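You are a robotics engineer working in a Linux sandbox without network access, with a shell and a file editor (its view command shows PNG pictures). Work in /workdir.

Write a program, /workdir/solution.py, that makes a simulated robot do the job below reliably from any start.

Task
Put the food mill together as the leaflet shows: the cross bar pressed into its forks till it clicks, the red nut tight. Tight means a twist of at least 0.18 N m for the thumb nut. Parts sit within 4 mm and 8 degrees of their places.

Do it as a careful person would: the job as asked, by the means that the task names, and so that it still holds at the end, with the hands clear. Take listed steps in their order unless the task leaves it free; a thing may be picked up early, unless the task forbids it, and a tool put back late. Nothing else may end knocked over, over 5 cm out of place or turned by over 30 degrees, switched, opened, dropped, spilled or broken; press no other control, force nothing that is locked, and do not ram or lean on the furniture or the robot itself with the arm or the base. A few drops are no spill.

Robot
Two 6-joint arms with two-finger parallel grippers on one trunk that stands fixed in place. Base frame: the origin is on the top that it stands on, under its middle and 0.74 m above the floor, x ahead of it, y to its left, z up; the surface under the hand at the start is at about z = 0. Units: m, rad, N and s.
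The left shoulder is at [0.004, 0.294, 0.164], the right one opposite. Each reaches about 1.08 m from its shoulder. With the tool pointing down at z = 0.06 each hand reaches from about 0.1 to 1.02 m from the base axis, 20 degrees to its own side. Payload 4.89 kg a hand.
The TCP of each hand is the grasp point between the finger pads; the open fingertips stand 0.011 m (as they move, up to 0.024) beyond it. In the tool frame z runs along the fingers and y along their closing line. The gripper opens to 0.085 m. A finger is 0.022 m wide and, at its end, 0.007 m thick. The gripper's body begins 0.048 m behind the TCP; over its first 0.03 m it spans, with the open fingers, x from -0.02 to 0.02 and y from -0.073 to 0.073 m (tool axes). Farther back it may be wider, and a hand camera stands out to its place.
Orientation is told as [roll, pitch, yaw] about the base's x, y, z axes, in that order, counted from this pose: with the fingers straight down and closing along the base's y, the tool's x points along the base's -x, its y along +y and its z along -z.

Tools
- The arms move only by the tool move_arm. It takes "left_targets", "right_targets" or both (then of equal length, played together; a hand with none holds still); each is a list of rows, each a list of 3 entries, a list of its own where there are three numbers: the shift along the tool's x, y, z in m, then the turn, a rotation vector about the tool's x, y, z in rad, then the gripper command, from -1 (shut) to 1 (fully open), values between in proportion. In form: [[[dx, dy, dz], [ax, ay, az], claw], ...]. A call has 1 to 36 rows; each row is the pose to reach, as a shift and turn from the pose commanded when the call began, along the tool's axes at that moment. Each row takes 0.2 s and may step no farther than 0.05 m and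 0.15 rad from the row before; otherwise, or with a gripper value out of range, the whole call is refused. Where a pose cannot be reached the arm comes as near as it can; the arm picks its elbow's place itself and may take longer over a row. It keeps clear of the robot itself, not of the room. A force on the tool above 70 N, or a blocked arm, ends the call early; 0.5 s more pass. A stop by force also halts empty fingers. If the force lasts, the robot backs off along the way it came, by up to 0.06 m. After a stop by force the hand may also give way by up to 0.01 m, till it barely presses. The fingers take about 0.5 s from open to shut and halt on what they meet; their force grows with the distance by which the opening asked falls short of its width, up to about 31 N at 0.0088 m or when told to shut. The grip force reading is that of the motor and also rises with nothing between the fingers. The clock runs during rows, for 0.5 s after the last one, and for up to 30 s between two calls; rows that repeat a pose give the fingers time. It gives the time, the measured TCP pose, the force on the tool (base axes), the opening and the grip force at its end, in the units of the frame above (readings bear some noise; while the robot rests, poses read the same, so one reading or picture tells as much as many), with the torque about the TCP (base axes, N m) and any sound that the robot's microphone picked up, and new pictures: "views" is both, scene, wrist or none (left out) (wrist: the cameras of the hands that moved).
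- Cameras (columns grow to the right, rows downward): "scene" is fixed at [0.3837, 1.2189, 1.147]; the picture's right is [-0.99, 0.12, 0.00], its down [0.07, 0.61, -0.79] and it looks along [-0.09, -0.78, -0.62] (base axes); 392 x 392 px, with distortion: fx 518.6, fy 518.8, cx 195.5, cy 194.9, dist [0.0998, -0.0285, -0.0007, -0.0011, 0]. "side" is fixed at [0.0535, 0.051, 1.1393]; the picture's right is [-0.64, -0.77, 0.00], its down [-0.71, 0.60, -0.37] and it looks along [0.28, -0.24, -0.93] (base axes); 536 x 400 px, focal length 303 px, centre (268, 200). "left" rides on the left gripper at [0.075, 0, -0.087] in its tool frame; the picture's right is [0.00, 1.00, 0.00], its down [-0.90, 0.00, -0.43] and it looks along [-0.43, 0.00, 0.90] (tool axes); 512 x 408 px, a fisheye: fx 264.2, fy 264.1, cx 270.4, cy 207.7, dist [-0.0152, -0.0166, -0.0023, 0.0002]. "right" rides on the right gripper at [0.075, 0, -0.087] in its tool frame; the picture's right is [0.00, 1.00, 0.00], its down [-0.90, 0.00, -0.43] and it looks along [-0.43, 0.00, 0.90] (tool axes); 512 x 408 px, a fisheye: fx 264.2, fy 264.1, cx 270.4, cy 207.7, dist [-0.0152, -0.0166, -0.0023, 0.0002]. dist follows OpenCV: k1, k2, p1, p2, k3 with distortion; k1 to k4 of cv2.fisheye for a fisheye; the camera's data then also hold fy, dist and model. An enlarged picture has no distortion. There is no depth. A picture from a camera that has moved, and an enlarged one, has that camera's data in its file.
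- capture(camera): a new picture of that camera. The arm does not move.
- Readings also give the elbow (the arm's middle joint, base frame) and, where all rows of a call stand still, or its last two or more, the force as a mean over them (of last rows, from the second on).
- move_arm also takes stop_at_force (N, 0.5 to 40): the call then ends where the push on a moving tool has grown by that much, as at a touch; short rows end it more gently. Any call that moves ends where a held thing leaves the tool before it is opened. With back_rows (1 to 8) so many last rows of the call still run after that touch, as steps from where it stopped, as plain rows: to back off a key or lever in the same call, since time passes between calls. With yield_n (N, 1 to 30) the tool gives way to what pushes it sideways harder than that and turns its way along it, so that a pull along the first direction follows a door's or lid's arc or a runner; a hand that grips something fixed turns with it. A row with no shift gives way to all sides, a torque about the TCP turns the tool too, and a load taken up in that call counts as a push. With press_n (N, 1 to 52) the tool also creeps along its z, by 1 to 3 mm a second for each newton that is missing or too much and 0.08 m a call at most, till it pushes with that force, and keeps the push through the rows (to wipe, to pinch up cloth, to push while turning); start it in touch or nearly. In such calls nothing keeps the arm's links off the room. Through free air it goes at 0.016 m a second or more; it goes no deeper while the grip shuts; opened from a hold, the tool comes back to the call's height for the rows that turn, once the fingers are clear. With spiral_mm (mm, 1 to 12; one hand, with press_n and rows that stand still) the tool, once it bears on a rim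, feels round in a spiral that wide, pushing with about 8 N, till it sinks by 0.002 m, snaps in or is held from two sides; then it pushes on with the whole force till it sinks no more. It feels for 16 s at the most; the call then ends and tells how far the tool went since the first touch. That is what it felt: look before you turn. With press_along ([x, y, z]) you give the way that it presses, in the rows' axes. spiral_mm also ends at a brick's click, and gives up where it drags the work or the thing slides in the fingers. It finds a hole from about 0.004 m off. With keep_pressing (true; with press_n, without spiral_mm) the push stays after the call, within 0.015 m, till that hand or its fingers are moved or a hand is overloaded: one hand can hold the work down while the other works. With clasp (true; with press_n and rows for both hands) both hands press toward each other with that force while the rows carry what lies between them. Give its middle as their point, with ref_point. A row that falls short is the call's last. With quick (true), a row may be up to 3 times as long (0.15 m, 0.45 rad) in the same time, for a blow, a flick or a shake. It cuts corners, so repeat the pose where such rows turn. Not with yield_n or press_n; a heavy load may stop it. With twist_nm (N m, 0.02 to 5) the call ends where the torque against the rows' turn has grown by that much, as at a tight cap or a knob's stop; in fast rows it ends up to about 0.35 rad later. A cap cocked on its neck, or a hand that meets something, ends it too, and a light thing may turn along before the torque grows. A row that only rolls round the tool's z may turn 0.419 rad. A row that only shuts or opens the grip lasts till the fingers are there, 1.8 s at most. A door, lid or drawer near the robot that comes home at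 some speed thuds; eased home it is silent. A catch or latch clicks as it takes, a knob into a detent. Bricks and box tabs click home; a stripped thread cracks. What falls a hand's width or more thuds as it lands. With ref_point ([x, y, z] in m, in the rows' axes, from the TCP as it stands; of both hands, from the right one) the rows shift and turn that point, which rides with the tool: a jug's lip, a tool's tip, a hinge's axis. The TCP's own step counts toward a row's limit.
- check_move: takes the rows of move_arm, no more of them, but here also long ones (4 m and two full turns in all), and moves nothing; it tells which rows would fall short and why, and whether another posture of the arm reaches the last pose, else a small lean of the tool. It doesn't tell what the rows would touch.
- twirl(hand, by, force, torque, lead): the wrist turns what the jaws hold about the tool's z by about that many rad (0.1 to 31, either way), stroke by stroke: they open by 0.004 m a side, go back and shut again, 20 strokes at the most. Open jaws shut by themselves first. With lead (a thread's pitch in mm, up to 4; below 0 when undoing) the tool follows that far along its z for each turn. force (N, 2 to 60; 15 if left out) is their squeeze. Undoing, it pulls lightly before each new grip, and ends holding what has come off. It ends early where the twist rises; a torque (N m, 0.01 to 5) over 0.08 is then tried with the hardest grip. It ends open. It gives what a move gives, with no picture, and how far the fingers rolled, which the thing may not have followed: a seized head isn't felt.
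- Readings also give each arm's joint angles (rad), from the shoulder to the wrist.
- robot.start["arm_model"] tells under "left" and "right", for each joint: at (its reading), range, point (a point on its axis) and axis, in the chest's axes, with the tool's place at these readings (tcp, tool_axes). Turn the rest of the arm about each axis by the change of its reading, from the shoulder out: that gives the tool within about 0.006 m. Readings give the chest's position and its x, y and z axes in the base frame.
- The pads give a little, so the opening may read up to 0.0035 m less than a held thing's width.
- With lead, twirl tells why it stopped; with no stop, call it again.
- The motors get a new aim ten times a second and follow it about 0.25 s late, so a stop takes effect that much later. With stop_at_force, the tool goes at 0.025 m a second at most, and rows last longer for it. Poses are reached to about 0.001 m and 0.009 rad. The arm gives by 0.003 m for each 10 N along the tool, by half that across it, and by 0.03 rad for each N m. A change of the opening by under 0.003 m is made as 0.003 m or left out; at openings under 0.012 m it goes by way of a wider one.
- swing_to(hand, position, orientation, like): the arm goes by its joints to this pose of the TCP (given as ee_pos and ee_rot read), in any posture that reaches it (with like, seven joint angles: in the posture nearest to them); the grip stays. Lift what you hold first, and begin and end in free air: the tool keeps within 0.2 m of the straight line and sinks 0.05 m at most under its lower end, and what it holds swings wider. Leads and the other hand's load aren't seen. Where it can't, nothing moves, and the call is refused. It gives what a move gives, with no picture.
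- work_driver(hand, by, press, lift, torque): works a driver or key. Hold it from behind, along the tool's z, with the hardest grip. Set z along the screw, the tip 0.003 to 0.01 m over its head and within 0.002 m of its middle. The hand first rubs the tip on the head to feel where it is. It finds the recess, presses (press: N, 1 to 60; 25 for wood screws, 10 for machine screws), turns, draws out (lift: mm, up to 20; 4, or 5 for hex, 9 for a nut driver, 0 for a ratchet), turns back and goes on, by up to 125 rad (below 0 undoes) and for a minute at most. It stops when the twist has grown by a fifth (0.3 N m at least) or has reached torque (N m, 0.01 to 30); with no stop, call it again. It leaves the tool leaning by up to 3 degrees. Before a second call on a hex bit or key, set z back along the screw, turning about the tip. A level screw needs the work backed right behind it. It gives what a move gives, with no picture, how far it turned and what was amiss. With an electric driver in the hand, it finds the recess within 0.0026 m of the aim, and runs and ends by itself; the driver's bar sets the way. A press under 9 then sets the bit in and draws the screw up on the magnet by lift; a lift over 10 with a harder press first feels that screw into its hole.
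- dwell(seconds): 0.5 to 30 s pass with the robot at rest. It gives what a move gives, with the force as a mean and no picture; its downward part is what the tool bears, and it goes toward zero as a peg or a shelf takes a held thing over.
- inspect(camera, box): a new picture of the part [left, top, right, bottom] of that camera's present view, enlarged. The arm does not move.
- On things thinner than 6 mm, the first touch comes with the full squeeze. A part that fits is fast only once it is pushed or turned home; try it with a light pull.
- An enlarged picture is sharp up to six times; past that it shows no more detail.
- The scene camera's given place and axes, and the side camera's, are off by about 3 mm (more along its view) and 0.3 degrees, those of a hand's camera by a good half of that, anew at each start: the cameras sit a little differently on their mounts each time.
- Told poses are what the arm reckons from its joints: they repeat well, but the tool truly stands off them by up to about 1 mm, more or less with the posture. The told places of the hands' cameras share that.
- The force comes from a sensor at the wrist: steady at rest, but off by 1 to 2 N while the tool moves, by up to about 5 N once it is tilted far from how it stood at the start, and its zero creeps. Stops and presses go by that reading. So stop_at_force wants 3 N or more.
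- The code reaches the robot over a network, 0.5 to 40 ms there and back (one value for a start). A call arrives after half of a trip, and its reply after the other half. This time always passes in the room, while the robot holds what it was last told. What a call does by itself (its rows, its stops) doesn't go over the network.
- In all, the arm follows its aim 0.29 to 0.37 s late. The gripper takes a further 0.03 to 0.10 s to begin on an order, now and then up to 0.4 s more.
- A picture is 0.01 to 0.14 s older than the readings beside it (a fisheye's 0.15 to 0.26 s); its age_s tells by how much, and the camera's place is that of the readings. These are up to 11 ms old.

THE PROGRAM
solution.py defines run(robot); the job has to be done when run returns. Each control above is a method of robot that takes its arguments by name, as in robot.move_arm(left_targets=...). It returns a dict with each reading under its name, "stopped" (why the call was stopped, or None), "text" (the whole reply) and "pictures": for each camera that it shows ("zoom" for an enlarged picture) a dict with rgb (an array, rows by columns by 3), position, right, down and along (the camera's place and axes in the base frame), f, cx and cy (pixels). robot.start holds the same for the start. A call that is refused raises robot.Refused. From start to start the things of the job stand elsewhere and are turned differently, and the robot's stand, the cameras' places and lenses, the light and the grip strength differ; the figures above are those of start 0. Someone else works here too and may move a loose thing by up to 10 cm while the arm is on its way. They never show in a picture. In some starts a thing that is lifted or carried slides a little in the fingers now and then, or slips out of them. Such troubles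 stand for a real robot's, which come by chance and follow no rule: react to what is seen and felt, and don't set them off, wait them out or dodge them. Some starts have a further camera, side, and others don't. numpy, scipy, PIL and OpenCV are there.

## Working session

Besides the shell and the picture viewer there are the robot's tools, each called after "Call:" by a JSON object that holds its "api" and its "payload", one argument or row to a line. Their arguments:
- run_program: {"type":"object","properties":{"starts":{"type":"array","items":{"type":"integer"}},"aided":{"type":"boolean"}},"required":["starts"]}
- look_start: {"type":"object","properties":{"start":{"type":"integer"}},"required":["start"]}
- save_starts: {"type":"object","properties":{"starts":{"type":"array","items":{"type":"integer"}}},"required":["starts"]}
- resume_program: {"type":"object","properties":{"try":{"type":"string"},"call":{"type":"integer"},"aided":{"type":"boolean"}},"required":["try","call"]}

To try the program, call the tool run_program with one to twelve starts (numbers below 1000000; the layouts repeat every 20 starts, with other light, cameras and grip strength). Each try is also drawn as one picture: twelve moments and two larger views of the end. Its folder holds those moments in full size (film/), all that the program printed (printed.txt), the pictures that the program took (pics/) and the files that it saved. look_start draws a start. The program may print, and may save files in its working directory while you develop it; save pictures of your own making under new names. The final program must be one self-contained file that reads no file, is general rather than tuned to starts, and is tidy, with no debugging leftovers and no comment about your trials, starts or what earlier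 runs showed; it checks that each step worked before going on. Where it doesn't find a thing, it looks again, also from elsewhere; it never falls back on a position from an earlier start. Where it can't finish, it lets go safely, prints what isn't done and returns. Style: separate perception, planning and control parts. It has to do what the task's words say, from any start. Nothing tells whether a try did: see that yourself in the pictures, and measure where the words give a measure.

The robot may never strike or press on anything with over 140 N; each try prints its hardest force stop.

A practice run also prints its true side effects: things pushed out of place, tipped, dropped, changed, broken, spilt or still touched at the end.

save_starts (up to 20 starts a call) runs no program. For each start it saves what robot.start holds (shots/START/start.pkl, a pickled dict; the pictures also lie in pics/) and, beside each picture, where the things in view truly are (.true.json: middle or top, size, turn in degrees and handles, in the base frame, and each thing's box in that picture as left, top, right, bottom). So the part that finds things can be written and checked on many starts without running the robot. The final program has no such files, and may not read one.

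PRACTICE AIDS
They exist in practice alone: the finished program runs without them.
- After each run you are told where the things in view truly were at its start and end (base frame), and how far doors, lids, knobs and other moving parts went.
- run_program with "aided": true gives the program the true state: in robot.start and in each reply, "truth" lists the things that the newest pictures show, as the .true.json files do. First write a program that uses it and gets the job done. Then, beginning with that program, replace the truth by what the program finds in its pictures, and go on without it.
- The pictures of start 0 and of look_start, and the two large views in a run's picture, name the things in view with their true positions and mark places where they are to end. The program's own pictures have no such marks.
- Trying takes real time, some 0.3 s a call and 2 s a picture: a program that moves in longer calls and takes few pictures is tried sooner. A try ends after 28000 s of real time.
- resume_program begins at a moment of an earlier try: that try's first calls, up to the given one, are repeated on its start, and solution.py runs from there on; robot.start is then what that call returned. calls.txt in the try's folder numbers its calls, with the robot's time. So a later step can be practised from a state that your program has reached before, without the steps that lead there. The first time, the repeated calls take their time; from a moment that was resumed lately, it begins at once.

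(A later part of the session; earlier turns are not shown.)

```bash
cd /workdir; cat src/d2_room.py src/d3_plans.py
```

```text
SELF_MARGIN, FREE_MARGIN = 0.038, 0.03
ROW_SHIFT, ROW_TURN = 0.035, 0.11


def other(side):
    return "right" if side == "left" else "left"


def arm_links(side, joints, opening):
    """One posture's capsules (start, end, radius): the links from the base out, then the hand."""
    T, links = skeleton(side, joints)
    reach = opening / 2 + 0.007
    hand = [((-0.04, 0, -0.099), (0.075, 0, -0.097), 0.028), ((0, -0.054, -0.075), (0, 0.054, -0.075), 0.024)]
    hand += [((0, s * (reach + 0.012), -0.04), (0, s * reach, tip_reach(opening) - 0.01), 0.016) for s in (1, -1)]
    return [(a[0], b[0], r) for a, b, r in links] + [(apply(T[0], a), apply(T[0], b), r) for a, b, r in hand]


def capsule_gaps(spheres, capsules):
    """For each posture, the least gap between its spheres (x, y, z, radius) and the capsules."""
    start, end, radius = (np.stack(np.broadcast_arrays(*column), axis) for column, axis in zip(zip(*capsules), (-2, -2, -1)))
    axis = (end - start)[..., None, :, :]
    offset = spheres[:, :, None, :3] - start[..., None, :, :]
    offset -= axis * ((offset * axis).sum(-1) / (axis * axis).sum(-1)).clip(0, 1)[..., None]
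    return (np.sqrt((offset * offset).sum(-1)) - radius - spheres[:, :, None, 3]).min((1, 2))


@dataclass
class Room:
    """What an arm has to keep clear of."""
    things: dict
    walls: np.ndarray
    joints: dict
    openings: dict

    def without(self, *names):
        return replace(self, things={name: T for name, T in self.things.items() if name not in names})

    def including(self, **things):
        return replace(self, things=self.things | things)

    def posed(self, side, joints, opening):
        return replace(self, joints=self.joints | {side: joints}, openings=self.openings | {side: opening})

    def shapes(self):
        return [(SHAPES[name], T) for name, T in self.things.items()]

    def links(self, side):
        """The capsules of the robot that may block this hand's camera."""
        own, others = (arm_links(s, self.joints[s], self.openings[s]) for s in (side, other(side)))
        return own[:6] + others + MAST + FLANGES

    def thing_gaps(self, spheres):
        flat = spheres.reshape(-1, 4)
        gaps = (flat[:, :3] @ self.walls[:, :3].T + self.walls[:, 3]).min(1, initial=1.0) - flat[:, 3]
        for shape, T in self.shapes():
            local = apply(inverse(T), flat[:, :3])
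            near = np.linalg.norm(local - shape.centre, axis=1) < shape.radius + flat[:, 3] + 2 * FREE_MARGIN
            gaps[near] = np.minimum(gaps[near], shape.gap(local[near]) - flat[near, 3])
        return gaps.reshape(spheres.shape[:2]).min(1)

    def gaps(self, side, joints, opening, load=None):
        """For each posture three gaps: to the robot (beyond its margin), to things and walls, to the table."""
        T, links = skeleton(side, joints)

        def riding(balls):
            centres = balls[:, :3] @ np.swapaxes(T[:, :3, :3], 1, 2) + T[:, None, :3, 3]
            return np.dstack([centres, np.broadcast_to(balls[:, 3], centres.shape[:2])])

        def beads(a, b, radius):
            count = 2 + int(np.linalg.norm(b[0] - a[0]) / 0.045)
            return np.dstack([np.linspace(a, b, count, axis=1), np.full((len(a), count), radius)])

        hand = np.hstack([riding(hand_spheres(opening))] + [beads(*link) for link in links[6:]])
        whole = np.hstack([hand] + [beads(*link) for link in links[2:6]])
        rest = MAST + arm_links(other(side), self.joints[other(side)], self.openings[other(side)])
        robot = np.minimum(capsule_gaps(hand, links[:3]), capsule_gaps(whole, rest)) - SELF_MARGIN
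        things = np.ones(len(T))
        if load is not None:
            carried = riding(np.c_[load, np.zeros(len(load))])
            things = np.minimum(capsule_gaps(carried, links[:5]), capsule_gaps(carried, rest))
            hand, whole = np.hstack([hand, carried]), np.hstack([whole, carried])
        return np.c_[robot, np.minimum(things, self.thing_gaps(whole)), (hand[..., 2] - hand[..., 3]).min(1)]

    def least_gaps(self, side, poses, opening, load=None):
        """The least gaps along the straight ways between the poses; negative where the arm can't go."""
        steps = poses[:1] + [T for A, B in zip(poses, poses[1:]) for T in between(A, B, 0.025, 0.2)]
        joints = [solve_joints(side, T) for T in steps]
        if any(q is None for q in joints) or np.abs(np.diff(joints, axis=0)).max(initial=0) > 0.8:
            return -np.ones(3)
        return self.gaps(side, np.array(joints), opening, load).min(0)

    def route(self, side, goal, load=None):
        """Tool poses on a free way to the goal, with as much room as can be had; none if there is no way.

        An empty hand keeps high. A load stays low where it can, so that it wouldn't fall far.
        """
        opening, ends = self.openings[side], [self.joints[side], solve_joints(side, goal)]
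        if ends[1] is None:
            return []
        end_poses = skeleton(side, ends)[0]
        end_gaps = self.gaps(side, np.array(ends), opening, load) - 0.001

        def clear(joints, margin):
            height = 0.16 if load is None and margin == FREE_MARGIN else FREE_MARGIN
            away = np.linalg.norm(skeleton(side, joints)[0][:, None, :3, 3] - end_poses[:, :3, 3], axis=2)
            eased = (end_gaps + away[..., None] * (0.02, 5 * margin, 3 * height)).min(1)
            return (self.gaps(side, joints, opening, load) >= np.minimum((0.001, margin, height), eased)).all(1)

        def free(a, b, margin):
            joints = np.linspace(a, b, 3 + int(np.abs(b - a) @ (30, 30, 25, 12, 12, 6)))
            return all(clear(joints[k::3], margin).all() for k in (1, 0, 2))

        for margin, count in ((FREE_MARGIN, 15), (0.02, 40), (0.012, 60), (0.005, 80)):
            stations = way_stations(side, ends, count)
            stations = np.vstack([ends, stations[clear(stations, margin)]])
            tolls = 1 + 40 * (load is not None) * np.maximum(self.gaps(side, stations, opening, load)[:, 2] - 0.04, 0)
            stops = shortest_way(stations, tolls, functools.partial(free, margin=margin))
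            if stops is not None:
                return [T for a, b in zip(stops, stops[1:]) for T in joint_line(side, a, b)]
        return []


def way_stations(side, end_joints, count):
    """Postures to go by: over, behind and about both ends, between them, and spread over the table."""
    random = np.random.default_rng(count)
    line = skeleton(side, np.linspace(*end_joints, 9))[0]
    ends = line[[0, -1]]
    poses = [rise(up) @ T @ rise(-back) for T in ends for up in (0, 0.05, 0.12, 0.22) for back in (0, 0.08) if up or back]
    poses += [rise(ends[:, 2, 3].min() + up - T[2, 3]) @ T for T in line[1:-1] for up in (0.012, 0.05, 0.1, 0.16)]
    for T, size in itertools.product(ends, np.linspace(0.2, 1, count)):
        shift, spin = random.uniform((-0.16, -0.16, 0), (0.16, 0.16, 0.25)), random.normal(0, (0.15, 0.15, 0.6))
        poses.append(pose(size * shift) @ T @ pose(rotvec=size ** 2 * spin))
    for _ in range(count):
        poses.append(tool_pose(random.uniform((0.15, -0.6, 0.25), (0.5, 0.6, 0.45)), random.uniform(-2.5, 2.5)))
    return np.array([q for q in (solve_joints(side, T) for T in poses) if q is not None])


def shortest_way(postures, tolls, free, tries=600):
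    """The cheapest chain of free moves from the first posture to the second, checking moves only as needed."""
    lengths = np.linalg.norm((postures[:, None] - postures) * (1, 1, 1, 0.4, 0.4, 0.15), axis=2) + 0.02
    lengths *= tolls[:, None] + tolls
    checked = set()
    for _ in range(tries):
        before = dijkstra(lengths, indices=0, return_predecessors=True)[1]
        if before[1] < 0:
            break
        chain = [1]
        while chain[0]:
            chain.insert(0, before[chain[0]])
        for a, b in zip(chain, chain[1:]):
            if (a, b) not in checked and not free(postures[a], postures[b]):
                lengths[a, b] = lengths[b, a] = np.inf
                break
            checked.add((a, b))
        else:
            return postures[chain]
    return None


def joint_line(side, a, b):
    """Tool poses, each one row apart, on the straight way between two postures."""
    poses = skeleton(side, np.linspace(a, b, 40))[0]
    longest = max(max(distance(A, B) / ROW_SHIFT, angle_between(A, B) / ROW_TURN) for A, B in zip(poses, poses[1:]))
    return list(skeleton(side, np.linspace(a, b, 2 + int(39 * longest))[1:])[0])


SIDE_ROOM, LOOK_BACK, LIFT, TIP_CLEARANCE = 0.007, 0.08, 0.025, 0.0025
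FITTING_TILTS, MOVING_TILTS = (0, 12, -12, 25), np.arange(-180, 180, 11.25)
FIT, MOVE, HAND_OVER = "fit", "move", "hand over"
REST_POSTURES = [np.array([pan, lift, 1.55 - lift, 1.55, np.pi / 2, 0])
                 for pan, lift in ((0, -0.15), (-0.8, -0.15), (-1.5, -0.15), (-0.45, -0.4), (0.7, -0.15))]


@dataclass
class Grip:
    """The tool's pose in a part's frame, and the width between the fingers."""
    pose: np.ndarray
    width: float

    @property
    def wide(self):
        return self.width + 2 * SIDE_ROOM

    def load(self, name):
        """The held part's points in the tool frame."""
        return apply(inverse(self.pose), SHAPES[name].cloud)

    def lack(self, T):
        """How much higher the fingertips have to be to stay off the table, with the part at T."""
        reach = self.wide / 2 + 0.007
        tips = corners((-0.011, 0.011), (-reach, reach), [tip_reach(self.width)])
        return max(TIP_CLEARANCE - apply(T @ self.pose, tips)[:, 2].min(), 0)

    def cleared(self, T):
        """The grip, slid along its pads until the fingertips stay off the table."""
        hand = T @ self.pose
        up = Z - hand[2, 1] * hand[:3, 1]
        return Grip(inverse(T) @ pose(self.lack(T) * up / max(up[2], 0.1)) @ hand, self.width)

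    def suits(self, T):
        """Whether the hand comes from above and has room over the table, with the part at T."""
        hand, spheres = T @ self.pose, hand_spheres(self.wide)
        lowest = (apply(hand, spheres[:, :3])[:, 2] - spheres[:, 3]).min()
        return hand[2, 2] < -0.15 and abs(hand[2, 1]) < 0.6 and self.lack(T) < 0.008 and lowest > -self.lack(T)


@dataclass
class Transfer:
    """Which arm takes a part with which grip while the other one rests, and what it does with the part."""
    side: str
    rest: np.ndarray
    grip: Grip
    aim: str


def grip_at(pinch, yaw, tilt):
    """Whatever the tilt, the pads' lowest corner keeps to the pinch's depth."""
    raised = max(0.008 * np.cos(tilt) + 0.011 * abs(np.sin(tilt)) - pinch.depth, 0)
    tool = tool_pose(raised * Z, yaw, tilt) @ rise(0.008 - tip_reach(pinch.width))
    return Grip(pose(pinch.middle, pinch.roll * X) @ tool, pinch.width)


def slant_of(hand):
    return np.pi - lean_of(hand)


def grip_options(name, T):
    """(cost, aim, kind, grip) for the grips on a part that lies at T, the cheapest first.

    A part that can't be fitted at once is moved to a handier spot and stood more upright on the way.
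    The bar, which can't be rolled over on the table, goes from hand to hand for that.
    """
    options, fallen = [], lean_of(T) > rad(40)
    for pinch in PARTS[name].pinches:
        for tilt, yaw in itertools.product(rad(FITTING_TILTS) if pinch.precise and not fallen else (), rad(pinch.yaws)):
            options.append((1.5 * abs(tilt) + pinch.cost, FIT, (pinch, tilt), grip_at(pinch, yaw, tilt)))
        for tilt, yaw in itertools.product(rad(MOVING_TILTS), rad(pinch.yaws)):
            plain = grip_at(pinch, yaw, tilt)
            slant = slant_of(T @ plain.pose)
            for rest in RESTS[name] if slant < rad(60) else ():
                grip = plain.cleared(rest).cleared(T)
                if distance(grip.pose, plain.pose) < 0.011 and grip.suits(rest) and grip.suits(T):
                    cost = 1.5 + 0.25 * (slant + slant_of(rest @ grip.pose)) + pinch.cost
                    passed = fallen and abs(pinch.middle[0]) > 0.05
                    options.append((cost + 2 * lean_of(rest) * (not passed), HAND_OVER if passed else MOVE, None, grip))
                    break
    return sorted(options, key=lambda option: option[0])


def rooms_with_idle_arm(room, side):
    """The room for this arm, with the other one in each of its free rest postures."""
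    idle, clear = other(side), room.posed(side, REST_POSTURES[0], FULLY_OPEN)
    free = [q for q in REST_POSTURES if (clear.gaps(idle, q, FULLY_OPEN) > (0, 0.02, 0)).all()]
    return [room.posed(idle, q, FULLY_OPEN) for q in free]


def strain(side, T, gaps):
    """What speaks against a pose: little room, joints near their ends, a stretched arm."""
    q = solve_joints(side, T)
    slack = np.minimum(q - JOINT_RANGE[:, 0], JOINT_RANGE[:, 1] - q).min()
    return np.maximum(np.array([0.02, 0.025, 0.45, 1.2]) - (gaps[0], gaps[1], slack, q[2]), 0) @ (25, 60, 1, 0.5)


def lift_height(room, name, T):
    """How far a part is raised straight up: off the table, or out of the bowl."""
    points = apply(inverse(room.things["bowl"]) @ T, SHAPES[name].cloud)
    inside = (np.hypot(points[:, 0], points[:, 1]) < 0.095) & (points[:, 2] > 0.04)
    return max(LIFT, PARTS[name].entry + 0.005 - points[:, 2].min()) if inside.mean() > 0.3 else LIFT


def pick_strain(room, side, name, T, grip):
    """The strain of taking the part, which lies at T, with this grip; infinite if that can't be done."""
    hold = T @ grip.pose
    if solve_joints(side, hold) is None:
        return np.inf
    way = [hold @ rise(-LOOK_BACK), hold, rise(lift_height(room, name, T)) @ hold]
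    gaps = room.without(name).least_gaps(side, way, grip.wide)
    if (gaps < (0, 0.003, 0)).any():
        return np.inf
    if replace(room, things={name: T}).least_gaps(side, [hold, hold @ rise(-0.05)], grip.wide)[1] < 0:
        return np.inf
    return strain(side, hold, gaps)


def placings(room, side, name, seat, grip, origin):
    """(cost, the part's final pose) for each way of bringing it from a tool pose to its seat, the best first."""
    part, found = PARTS[name], []
    around = room.without(name, "disc", "paddle", "bar")
    for yaw in rad(np.arange(0, 360, part.symmetry)):
        T = seat @ turn(Z, yaw)
        hold = T @ grip.pose
        way = [rise(part.entry - part.seat + 0.04) @ hold, hold, hold @ rise(-0.06)]
        gaps = around.least_gaps(side, way, grip.wide)
        if (gaps > (0, 0.004, 0)).all():
            travel = np.abs(solve_joints(side, hold) - solve_joints(side, origin, 0.2)).max()
            found.append((strain(side, hold, gaps) + 0.15 * travel, T))
    return sorted(found, key=lambda option: option[0])


def plan_transfer(room, name, seat, tried):
    """The best way to take a part. Holds like those that were tried before count against."""
    T, best, least, seatings = room.things[name], None, np.inf, {}
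    rooms = [(side, rank, work) for side in SIDES for rank, work in enumerate(rooms_with_idle_arm(room, side))]
    for (cost, aim, kind, grip), (side, rank, work) in itertools.product(grip_options(name, T), rooms):
        hold, key = T @ grip.pose, (kind, side, rank)
        cost += 0.15 * rank + 0.6 * sum(s == side and angle_between(hold, H) < 0.4 for s, H in tried)
        if cost + seatings.get(key, 0) < least:
            cost += pick_strain(work, side, name, T, grip)
        if aim == FIT and cost < least and key not in seatings:
            seatings[key] = 0.5 * min((s for s, _ in placings(work, side, name, seat, grip, hold)), default=np.inf)
        if cost + seatings.get(key, 0) < least:
            best, least = Transfer(side, work.joints[other(side)], grip, aim), cost + seatings.get(key, 0)
    if best is None:
        raise Trouble(f"no hand can get at the {name}")
    return best


def free_spots(room, side, name, rest):
    """(cost, pose) for poses of a part on the bare table in this arm's easy reach, the best first."""
    here, spots = skeleton(side, room.joints[side])[0][0], []
    for spot in corners(np.arange(0.22, 0.62, 0.04), np.arange(-0.6, 0.61, 0.05), [0]):
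        reach = np.linalg.norm(spot - SHOULDER * (1, SIDES[side], 0))
        for yaw in rad(range(0, 360, 30)) if 0.3 < reach < 0.7 else ():
            T = pose(spot, yaw * Z) @ rest
            gap = room.thing_gaps(np.insert(apply(T, SHAPES[name].cloud), 3, 0, 1)[None])[0]
            if gap > 0.02:
                spots.append((20 * max(0.06 - gap, 0) + abs(reach - 0.42) + 0.5 * distance(T, here), T))
    return sorted(spots, key=lambda spot: spot[0])


def set_down_poses(room, side, name, grip):
    """Yield poses in which this arm can leave the held part, as upright and as handy to take again as can be."""
    for rest in filter(grip.suits, RESTS[name]):
        options = grip_options(name, rest)
        next_grips = [option[3] for option in options if option[0] < options[0][0] + 0.05]
        found, least = [], np.inf
        for cost, T in free_spots(room, side, name, rise(grip.lack(rest)) @ rest):
            if cost < least + 0.3:
                cost += pick_strain(room, side, name, T, grip)
            if cost < least + 0.3:
                cost += min(pick_strain(room, side, name, T, g) for g in next_grips[::1 + len(next_grips) // 5])
            if cost < least + 0.3:
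                found, least = found + [(cost, T)], min(least, cost)
        yield from [T for _, T in sorted(found, key=lambda spot: spot[0])][:20:4]


def plan_hand_over(room, side, name, grip):
    """The held part's pose, and the other hand's grip from its upper side, at which the hands can meet."""
    taker, best, least, random = other(side), None, np.inf, np.random.default_rng(0)
    seconds = [grip_at(pinch, yaw, 0) for pinch in PARTS[name].pinches if not pinch.roll for yaw in rad(pinch.yaws)]
    seconds = [second for second in seconds if 0.1 < abs(second.pose[0, 3] - grip.pose[0, 3]) < 0.14]
    for spin in Rotation.from_quat(random.normal(size=(3000, 4))).as_rotvec():
        T = pose(random.uniform((0.25, -0.25, 0.15), (0.55, 0.25, 0.35)), spin)
        hold = T @ grip.pose
        reachable = [second for second in seconds if solve_joints(taker, T @ second.pose) is not None]
        if not reachable or solve_joints(side, hold) is None:
            continue
        gaps = room.least_gaps(side, [hold, hold @ rise(-LOOK_BACK)], grip.wide, grip.load(name))
        cost = 2 * T[2, 3] + strain(side, hold, gaps) if (gaps > (0, 0.03, 0.04)).all() else np.inf
        for second in reachable if cost < least else ():
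            total = cost + pick_strain(room.posed(side, solve_joints(side, hold), grip.wide), taker, name, T, second)
            if total < least:
                best, least = (T, second), total
    if best is None:
        raise Trouble(f"the hands can't pass the {name} between them")
    return best


def way_in(things, name, T):
    """The part's poses from its entry height down to its seat T; the bar follows the shaft at first."""
    part = PARTS[name]
    if name != "bar":
        return [rise(part.entry - part.seat) @ T, rise(min(0.03, part.entry - part.seat - 0.001)) @ T, T]
    shaft = [apply(things["paddle"], (z - things["paddle"][2, 3]) * Z) for z in (part.entry, 0.162, 0.13)]
    return [pose(point - T[:3, 3]) @ T for point in shaft] + [rise(0.007) @ T, T]


def camera_eye(hand):
    return apply(hand, CAMERA_PLACE)


def plan_hover(room, side, name, T, grip, key_points):
    """A tool pose near the way in from which the camera sees the key points past the held part."""
    over, best, most = rise(PARTS[name].entry - T[2, 3]) @ T @ grip.pose, None, -np.inf
    load = grip.load(name)
    for offset in corners((0, -0.02, 0.02, 0.04, 0.07), (0, -0.02, 0.02, -0.04, 0.04), (0.015, 0.035)):
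        hand = pose(unit(over[:3, 0] * (-1, -1, 0)) * offset[0] + unit(over[:3, 1] * (1, 1, 0)) * offset[1] + Z * offset[2]) @ over
        blockers = [(hand_shape(round(grip.width * 1000)), hand), (SHAPES[name], hand @ inverse(grip.pose))]
        merit = (~hidden(camera_eye(hand), key_points, blockers, -0.003)).mean() - 3 * np.linalg.norm(offset)
        if merit > most and (room.least_gaps(side, [hand, over], grip.width, load) > 0).all():
            best, most = hand, merit
    if best is None:
        raise Trouble(f"no room to hold the {name} over the bowl")
    return best


def plan_lookouts(room, side, point, count, height):
    """Tool poses over a point, turned as differently as can be, from which the camera sees it."""
    options = []
    for yaw in rad(np.arange(0, 360, 15)):
        T = tool_pose(point + Z * height, yaw) @ pose(-0.025 * X)
        if (room.least_gaps(side, [T], FULLY_OPEN) > (0.003, 0.02, 0)).all():
            q = solve_joints(side, T)
            if not robot_hides(camera_eye(T), point + ring(0.04, 0, 6), [], room.posed(side, q, FULLY_OPEN).links(side), 0).any():
                options.append((q[5], T))
    options.sort(key=lambda option: option[0])
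    options = [option for option in options if abs(option[0]) < 2.3] or options
    if not options:
        return []
    picks = np.unique(np.linspace(0, len(options) - 1, count + 2 * (count == 1)).round().astype(int))
    picks = picks[len(picks) // 2:][:1] if count == 1 else picks
    return [options[k][1] for k in picks]


def plan_upright_work(room, poses, opening):
    """(arm, the other one's rest posture, index) for the best of these tool poses to come down on from above."""
    best, least = None, np.inf
    for side in SIDES:
        for rank, work in enumerate(rooms_with_idle_arm(room, side)):
            for index, T in enumerate(poses):
                gaps = work.least_gaps(side, [T @ rise(-LOOK_BACK), T], opening)
                cost = strain(side, T, gaps) + 0.15 * rank if (gaps > 0).all() else np.inf
                cost += 0.3 * distance(skeleton(side, room.joints[side])[0][0], T)
                if cost < least:
                    best, least = (side, work.joints[other(side)], index), cost
    if best is None:
        raise Trouble("no hand can get over the bowl")
    return best


def stop_pose(axis, azimuth, tilt):
    """Shut fingers, pointing at the shaft, in the way of the crank's knob."""
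    return tool_pose(axis * (1, 1, 0) + 0.08 * ring(1, 0, 1, phase=azimuth)[0] + 0.16 * Z, azimuth, tilt)


def plan_tightening(room):
    """(turning arm, its grip's pose, the azimuth and tilt of the other hand that keeps the crank from turning)."""
    nut, best, least = room.things["nut"], None, np.inf
    grips = [upright(nut, nut[2, 3]) @ grip_at(PARTS["nut"].pinches[0], yaw, 0).pose for yaw in rad(ALL_ROUND[1::2])]
    towards_handle = yaw_of(room.things["bowl"]) + rad(77)
    for side, tilt, turn_by in itertools.product(SIDES, rad((80, 70, 60)), rad(np.arange(-180, 180, 10))):
        holder, azimuth = other(side), towards_handle + turn_by
        stop = stop_pose(nut[:3, 3], azimuth, tilt)
        gaps = room.posed(side, REST_POSTURES[0], FULLY_OPEN).least_gaps(holder, [stop @ rise(-0.07), stop], 0)
        if (gaps < (0, 0.006, 0.02)).any():
            continue
        cost = strain(holder, stop, gaps) + 0.15 * abs(turn_by) + (rad(80) - tilt)
        joints = [(q, T) for q, T in ((solve_joints(side, T), T) for T in grips) if q is not None]
        if cost >= least or len(joints) < 9:
            continue
        work = room.without("nut", "paddle").posed(holder, solve_joints(holder, stop), 0)
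        gaps = work.gaps(side, np.array([q for q, _ in joints]), 0.04)
        cost += 40 * max(-gaps[:, 0].min(), 0)
        if (gaps.min(0) > (-0.02, 0.003, 0)).all() and cost < least:
            start = max(range(len(joints)), key=lambda k: min(gaps[k, 0], 0.02) - 0.002 * abs(joints[k][0][5]))
            best, least = (side, inverse(nut) @ joints[start][1], azimuth, tilt), cost
    if best is None:
        raise Trouble("no way to hold the crank while the nut is turned")
    return best
```

```bash
cd /workdir; cat src/e_control.py dev/debug.py dev/xlib.py dev/x_odd2.py dev/t23.py dev/build.sh dev/exp.sh; cat dev/lib.py; ls runs | tail -30
```

```text
# =============================================================================
# Control
# =============================================================================

class Arms:
    """The robot's arms, grippers and hand cameras."""

    def __init__(self, robot):
        self.robot, self.reading = robot, dict(robot.start)
        self.claws = dict.fromkeys(SIDES, 1.0)
        self.mounts = {side: np.eye(4) for side in SIDES}
        self.sounds = []

    def tool(self, side):
        roll, tilt, yaw = self.reading[f"{side}_ee_rot"]
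        return tool_pose(self.reading[f"{side}_ee_pos"], yaw, tilt, roll)

    def joints(self, side):
        return np.array(self.reading[f"{side}_joint angles"])[[0, 1, 3, 4, 5, 6]]

    def opening(self, side):
        return self.reading[f"{side}_opening"]

    def holds_something(self, side):
        return self.claws[side] == -1 and self.opening(side) > 0.003

    def call(self, control, **arguments):
        try:
            reply = getattr(self.robot, control)(**arguments)
        except self.robot.Refused as refusal:
            raise Trouble(f"{control} was refused: {refusal}") from None
        self.reading |= reply
        self.sounds += re.findall(r"\w+", " ".join(re.findall(r"^heard: (.*)$", reply["text"], re.MULTILINE)))
        return reply

    def play(self, side, steps, **options):
        """Run rows, given as poses in the present tool frame. Returns why the call was stopped, if it was."""
        rows = [[T[:3, 3].tolist(), rotvec_of(T).tolist(), self.claws[side]] for T in steps]
        return self.call("move_arm", **{f"{side}_targets": rows}, **options)["stopped"]

    def follow(self, side, poses):
        """Go through free air. A stretch that ends short, as it does after a push, is taken up once more."""
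        again = False
        while poses:
            stretch, here = poses[:20], inverse(self.tool(side))
            stopped = self.play(side, [here @ T for T in stretch + stretch[-1:] * 2])
            if self.claws[side] == -1 and "left the tool" in (stopped or ""):
                raise Trouble(f"something slipped out of the {side} hand")
            if not stopped and distance(self.tool(side), stretch[-1]) < 0.005:
                poses, again = poses[20:], False
            elif again or (stopped and "left the tool" not in stopped):
                raise Trouble(f"the {side} arm didn't get through: {stopped or 'it fell short'}")
            else:
                near = min(range(len(stretch)), key=lambda k: distance(self.tool(side), stretch[k]))
                poses, again = between(self.tool(side), stretch[near], ROW_SHIFT, ROW_TURN) + poses[near + 1:], True

    def go_straight(self, side, goal):
        self.follow(side, between(self.tool(side), goal, ROW_SHIFT, ROW_TURN))

    def feel(self, side, poses, force=5):
        """Go through the poses until something is touched. Tells whether the way was free."""
        here = inverse(self.tool(side))
        return not self.play(side, [here @ T for T in poses + poses[-1:]], stop_at_force=force)

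    def feel_to(self, side, goal, slow=0.01, force=5):
        """The same on a straight line, slowly over its last stretch."""
        start = self.tool(side)
        late = pose(unit(start[:3, 3] - goal[:3, 3]) * min(slow, distance(start, goal))) @ goal
        return self.feel(side, between(start, late) + between(late, goal, 0.002), force)

    def press(self, side, force, **options):
        """Push straight down with this force."""
        down = (self.tool(side)[:3, :3].T @ -Z).tolist()
        self.play(side, [np.eye(4)] * 12, press_n=force, press_along=down, **options)

    def weight(self, side):
        """What the tool bears at rest."""
        return -self.call("dwell", seconds=0.5)[f"{side}_ft_force"][2]

    def set_fingers(self, side, opening):
        """Open to this width, or shut with zero. Returns the opening reached."""
        claw = float(np.clip(2 * opening / FULLY_OPEN - 1, -1, 1))
        if claw != self.claws[side]:
            self.claws[side] = claw
            self.play(side, [np.eye(4)] * 3)
        return self.opening(side)

    def screw(self, side, torque, pitch):
        """Turn the held nut on for a while. Tells whether it came up to the torque."""
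        reply = self.call("twirl", hand=side, by=20, lead=pitch, torque=torque)
        self.claws[side] = 2 * self.opening(side) / FULLY_OPEN - 1
        return "rose to the torque" in reply["text"]

    def look(self, side, links, spots=()):
        """The hand camera's wide view, then an enlarged one of each spot (point, radius) that lies in it."""
        def view(picture):
            return View(picture, self.tool(side), self.opening(side), self.mounts[side], links)

        views = [view(self.call("capture", camera=side)["pictures"][side])]
        size = np.array(views[0].rgb.shape[1::-1])
        for point, radius in spots:
            middle, half = views[0].project(point), int(np.clip(radius / views[0].pixel_size(point), 43, 200))
            if views[0].holds(middle):
                corner = np.clip(middle.round() - half, 0, size - 2 * half).astype(int).tolist()
                box = corner + [c + 2 * half for c in corner]
                views.append(view(self.call("inspect", camera=side, box=box)["pictures"]["zoom"]))
        return views


# ---- development hooks ----
import pickle as _pk, time as _tm
np.set_printoptions(precision=1,suppress=True,linewidth=200)
_LOG=open('log.txt','w'); _N=[0]; _CALLS=[0]
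def _log(*a): print(*a,file=_LOG,flush=True)
_print=print
def print(*a,**k):
    _print(*a,**k)
    if 'file' not in k: _print('##',*a,file=_LOG,flush=True)
def _pr(T): return 'p=%s r=%s'%(T[:3,3]*1e3,np.degrees(rotvec_of(T)))
_NAME={id(s):n for n,s in SHAPES.items()}
_VIEWS={}
def _vid(v):
    if not hasattr(v,'vid'):
        v.vid=len(_VIEWS); _VIEWS[v.vid]=1
        _pk.dump(dict(png=cv2.imencode('.png',v.rgb,[cv2.IMWRITE_PNG_COMPRESSION,1])[1],**{k:getattr(v,k) for k in('focal','middle','fisheye','told','hand','mount','links')},opening=v.opening),open('v%03d.pkl'%v.vid,'wb'))
    return v.vid
_vinit=View.__init__
def _vi(self,picture,hand,opening,mount,links):
    _vinit(self,picture,hand,opening,mount,links); self.opening=opening; _vid(self)
View.__init__=_vi
_FITS=open('fits.pkl','wb')
_fit=fit
def fit(shape,guess,views,spread,blockers=(),frame=None):
    r=_fit(shape,guess,views,spread,blockers,frame); _N[0]+=1; F=guess if frame is None else frame
    n=_NAME.get(id(shape),'?')
    _log('  fit%d %s v%s sup %.2f %s | d %s'%(_N[0],n,[_vid(v) for v in views],r.support,_pr(r.pose),_pr(inverse(F)@r.pose@inverse(guess)@F)))
    _pk.dump(dict(n=_N[0],name=n,guess=guess,views=[_vid(v) for v in views],mounts=[v.mount for v in views],spread=spread,blockers=[(_NAME.get(id(s)),T) for s,T in blockers],frame=frame,pose=r.pose,support=r.support),_FITS); _FITS.flush()
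    return r
_call=Arms.call
def _c(self,control,**kw):
    r=_call(self,control,**kw); _CALLS[0]+=1
    if control in('capture','inspect'): return r
    side=kw.get('hand') or ('left' if 'left_targets' in kw else 'right')
    extra=[l for l in r['text'].split('\n') if l and not l.startswith(('left_','right_','chest','time')) and 'joints allow' not in l]
    rows=kw.get(side+'_targets',[])
    _log('c%d t%.0f %s %s n%d %s p=%s F=%s open=%.1f %s'%(_CALLS[0],r['time'],control[:4],side[0],len(rows),{k:v for k,v in kw.items() if 'targets' not in k and k not in('press_along','hand')} or '',np.array(r[side+'_ee_pos'])*1e3,np.array(r[side+'_ft_force']),r[side+'_opening']*1e3,' | '.join(extra)[:330]))
    if 'truth' in r and r['truth']!=getattr(self,'_tr',None): self._tr=r['truth']
    return r
Arms.call=_c
def _wrap(cls,name):
    f=getattr(cls,name)
    def g(self,*a,**k):
        _log('>',name,*[x for x in a if isinstance(x,str)]); t=_tm.time()
        return f(self,*a,**k)
    setattr(cls,name,g)
for _n in 'survey calibrate_camera grasp set_down aim insert sits mount free_hands click_bar tighten_nut hand_over look_into_bowl recover holds_fast'.split():
    if hasattr(Job,_n): _wrap(Job,_n)
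_pt=plan_transfer
def plan_transfer(*a):
    t=_tm.time(); b=_pt(*a); _log('  plan',a[1],b.side,b.aim,'rest',b.rest[:2],'tilt %.0f'%np.degrees(np.arcsin(b.grip.pose[2,0])),'grip',b.grip.pose[:3,3]*1e3,'%.1fs'%(_tm.time()-t)); return b
_cal=calibrate
def calibrate(*a):
    m,T=_cal(*a); _log('  mount',_pr(inverse(pose(CAMERA_PLACE))@m@pose(CAMERA_PLACE)),'bowl',_pr(T),len(a[2])); return m,T
_route=Room.route
_RN=[0]
def _r(self,side,goal,load=None):
    t=_tm.time(); w=_route(self,side,goal,load)
    if not w or _tm.time()-t>8:
        _RN[0]+=1; _log('  route%d'%_RN[0],side,'FAILED' if not w else 'slow','%.0fs'%(_tm.time()-t),_pr(goal))
        _pk.dump(dict(things=self.things,walls=self.walls,joints=self.joints,openings=self.openings,side=side,goal=goal,load=load),open('route%d.pkl'%_RN[0],'wb'))
    return w
Room.route=_r
_work=Job.work
def _w(self):
    try: _work(self)
    finally:
        _pk.dump(dict(things=self.scene.things,fitted=self.scene.fitted,edges=self.scene.edges,walls=self.scene.walls,mounts=self.arms.mounts),open('state.pkl','wb'))
Job.work=_w
_mount=Job.mount
_SN=[0]
def _m(self,name):
    _SN[0]+=1; _log('  state%d'%_SN[0],'after c%d'%_CALLS[0])
    _pk.dump(dict(things=self.scene.things,fitted=self.scene.fitted,edges=self.scene.edges,walls=self.scene.walls,mounts=self.arms.mounts,joints={s:self.arms.joints(s) for s in SIDES}),open('state%d.pkl'%_SN[0],'wb'))
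    return _mount(self,name)
Job.mount=_m

def restored(robot,state):
    job=Job(robot); s=_pk.loads(state); sc=job.scene
    sc.things,sc.fitted,sc.edges,sc.walls=s['things'],s['fitted'],s['edges'],s['walls']; job.arms.mounts=s['mounts']
    job.ready=True; job.clicked='bar' in sc.fitted
    for side in SIDES: job.arms.claws[side]=2*job.arms.opening(side)/FULLY_OPEN-1
    return job
def show_truth(job,name):
    r=job.arms.robot.capture(camera='scene')
    for t in r.get('truth',[]):
        if name in t['name']: _log('TRUTH',t)
def lay(job,name,rest):
    """put the part down in another rest"""
    T=job.scene.things[name]; room=job.room(); best=None
    opts=[(slant_of(rest@g.pose)+slant_of(T@g.pose),g) for p in PARTS[name].pinches for tilt in rad(MOVING_TILTS) for yaw in rad(p.yaws) for g in [grip_at(p,yaw,tilt).cleared(rest).cleared(T)] if g.suits(rest) and g.suits(T) and distance(g.pose,grip_at(p,yaw,tilt).pose)<0.011]
    for c,g in sorted(opts,key=lambda o:o[0]):
        for side in SIDES:
            work=rooms_with_idle_arm(room,side)[0]
            if pick_strain(work,side,name,T,g)<1.5:
                job.make_way_for(side,work.joints[other(side)]); job.grasp(name,side,g); job.lift(); r=job.room()
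                for cost,Q in free_spots(r,side,name,rise(g.lack(rest))@rest):
                    if pick_strain(r,side,name,Q,g)<0.5 and job.try_to_go(side,rise(0.03)@Q@g.pose):
                        job.arms.feel_to(side,rise(0.002)@Q@g.pose,0.01,4); job.let_go(side,g.wide+0.01); return
                raise Exception('no spot')
    raise Exception('no grip')
def until(job,last):
    steps=job.open_steps
    job.open_steps=lambda:[s for s in steps() if s[0] in [x[0] for x in steps()][:1]] if any(s[0]==last for s in steps()) else []
    try: job.work()
    except Stuck as e: print('STUCK',e)

def run(robot):
    job=restored(robot,STATE)
    for name in ('paddle','crank'): job.scene.things.pop(name)
    until(job,'fit the crank')
    job.finish()
exec(open('/workdir/dev/lib.py').read())
d='runs/033_start66'; vs=[run_view(d,k) for k in range(6)]
st=pickle.load(open('runs/030_start66/state2.pkl','rb')); s=Scene(); s.things,s.fitted,s.edges,s.walls=st['things'],st['fitted'],st['edges'],st['walls']
s.things.pop('paddle'); s.things.pop('crank')
o=Overview([ColourView(v) for v in vs]); o.cover(s.shapes())
L=o.layer(0.015); im=(np.dstack([L[...,FILLED],L[...,FILLED]*(1-L[...,RED]),1-L[...,-1]*0.7])*255).clip(0,255).astype(np.uint8)
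ims=[vs[3].rgb,vs[5].rgb,vs[2].rgb,im[::-1,::-1].copy()]
show(ims,2,700)
print([ (k,[ (round(sc,2),pr(T)) for sc,T in o.candidates(dg,gr,lambda p:np.ones(len(p),bool)&(np.linalg.norm(p-(0.46,-0.4),axis=1)<0.1))]) for k,(r,dg,gr) in enumerate(patterns_of('paddle'))])
cd /workdir; cat src/[a-f]*.py > solution.py; if [ "$1" != final ]; then cat dev/debug.py >> solution.py; fi; python -m py_compile solution.py && wc -l solution.py
# exp.sh NAME STATEFILE
cd /workdir; cat src/[a-f]*.py dev/debug.py dev/xlib.py > solution.py; python -c "print('STATE=',repr(open('$2','rb').read()))" >> solution.py; cat dev/$1.py >> solution.py; python -m py_compile solution.py
import glob,pickle,sys,time,os
sys.path.insert(0,'/workdir/dev')
for f in sorted(glob.glob('/workdir/src/[a-f]*.py')): exec(compile(open(f).read(),f,'exec'))
from pm import mont
np.set_printoptions(precision=4,suppress=True,linewidth=200)
R0=np.diag([-1.,1,-1])
def oldview(f,side='left',opening=None,mount=None,wide=None):
    p=pickle.load(open(f,'rb'))
    if 'tcp' not in p and os.path.exists(f.rsplit('_z',1)[0]+'.pkl'): q=pickle.load(open(f.rsplit('_z',1)[0]+'.pkl','rb'))
    else: q=p
    if 'tcp' in q:
        H=pose(q['tcp']); H[:3,:3]=q['R']
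    else:
        # from the camera
        C=np.eye(4); C[:3,:3]=np.c_[q['right'],q['down'],q['along']]; C[:3,3]=q['position']
        L=np.eye(4); L[:3,:3]=np.c_[Y,np.cross(CAMERA_AXIS,Y),CAMERA_AXIS]; L[:3,3]=CAMERA_PLACE
        H=C@inverse(L); u,_,v=np.linalg.svd(H[:3,:3]); H[:3,:3]=u@v
    v=View(p,H,opening if opening is not None else p.get('opening',0.085),np.eye(4) if mount is None else mount,[]); v.src=p; v.name=f
    return v
NAMES={'food mill bowl':'bowl','sieve disc':'disc','paddle':'paddle','mill crank':'crank','cross bar':'bar','thumb nut':'nut','leaflet':'leaflet'}
def truths(lst):
    out={}
    for t in lst:
        n=NAMES.get(t['name'],'stand' if 'stand' in t['name'] else None)
        if n is None: continue
        T=pose([*t['centre'][:2],t['foot_top_z'][0]],Z*rad(t['yaw']))
        if n=='bowl': T=T@pose(-0.045*Y)
        if n=='crank': T=T@pose(-0.036*Y)
        out[n]=T
    return out
def overlay(view,items,blockers=(),k=1,crop=None,col=(255,0,255)):
    im=cv2.resize(view.rgb,None,fx=k,fy=k,interpolation=cv2.INTER_CUBIC)
    for shape,T in items:
        o=Outline(view,shape,T,list(blockers))
        if not len(o.points): continue
        px,_=o.trace(inverse(view.camera())@T); ag=o.agreement(inverse(view.camera())@T,view.edges)
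        for u,a in zip((px+0.5)*k-0.5,ag): cv2.circle(im,(int(round(u[0]*16)),int(round(u[1]*16))),14,(0,255,0) if a>0.35 else col,-1,cv2.LINE_AA,4)
    return im
def pr(T): return 'p=%s r=%s'%(np.round(T[:3,3]*1e3,1),np.round(np.degrees(rotvec_of(T)),1))
def tool_of(read,side):
    T=pose(read[side+'_ee_pos']); T[:3,:3]=Rotation.from_euler('xyz',read[side+'_ee_rot']).as_matrix()@R0; return T
def survey_views(d):
    out=[]
    for side in SIDES:
        for k in range(3):
            v=oldview(f'{d}/{side}{k}.pkl'); other='right' if side=='left' else 'left'; s=SIDES[other]
            q=solve_joints(side,v.hand,0.3)
            H=pose((0.33,0.34*s,0.42)); H[:3,:3]=Rotation.from_euler('y',rad(10) if other=='left' else 0).as_matrix()@R0
            q2=solve_joints(other,H,0.3)
            links=[(a[0],b[0],r) for a,b,r in skeleton(side,q)[1][:6]+skeleton(other,q2)[1]]+MAST
            v.links=links; v.side=side; out.append(v)
    return out
def survey_truth(d):
    tr={}
    for side in SIDES:
        for k in range(3): tr.update(truths(pickle.load(open(f'{d}/{side}{k}.pkl','rb'))['read']['truth']))
    return tr
DIRS=sorted(glob.glob('/workdir/runs/01[67]_start*'),key=lambda d:int(d.split('start')[1])%20)
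def run_view(d,vid,mount=None):
    p=pickle.load(open(f'{d}/v{vid:03d}.pkl','rb')); v=View.__new__(View)
    v.rgb=cv2.imdecode(p['png'],1)
    for k in('focal','middle','fisheye','told','hand','mount','links'): setattr(v,k,p[k])
    if mount is not None: v.mount=mount
    v.opening=p['opening']; v.fingers=hand_shape(round(p['opening']*1000)); return v
def run_fits(d):
    out={}; f=open(f'{d}/fits.pkl','rb')
    while True:
        try: r=pickle.load(f)
        except EOFError: return out
        out[r['n']]=r
def fit_args(d,r):
    return SHAPES[r['name']],r['guess'],[run_view(d,v,m) for v,m in zip(r['views'],r['mounts'])],r['spread'],[(SHAPES[n],T) for n,T in r['blockers'] if n],r['frame']
def show(ims,cols=3,size=420,out='/workdir/pics/m.png'):
    t=[]
    for im in ims:
        s=size/max(im.shape[:2]); im=cv2.resize(im,None,fx=s,fy=s,interpolation=cv2.INTER_AREA if s<1 else cv2.INTER_CUBIC)
        c=np.zeros((size,size,3),np.uint8); c[:im.shape[0],:im.shape[1]]=im[:size,:size]; t.append(c)
    cols=min(cols,len(t))
    while len(t)%cols: t.append(np.zeros((size,size,3),np.uint8))
    cv2.imwrite(out,np.vstack([np.hstack(t[k:k+cols]) for k in range(0,len(t),cols)])[...,::-1])
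def first_scene(d):
    n=len(next(iter(run_fits(d).values()))['views'])
    vs=[run_view(d,k) for k in range(n)]
    s=Scene(); miss=s.find_all(list(PATTERNS),vs); return s,vs,miss
024_start51
024_start52
024_start53
024_start54
024_start55
024_start56
024_start57
024_start58
024_start59
025_start52
026_start52
027_start51
028_start52
029_start67
029_start75
030_start60
030_start61
030_start62
030_start63
030_start64
030_start65
030_start66
030_start68
030_start69
030_start70
030_start71
030_start72
031_start66
032_start66
033_start66
```

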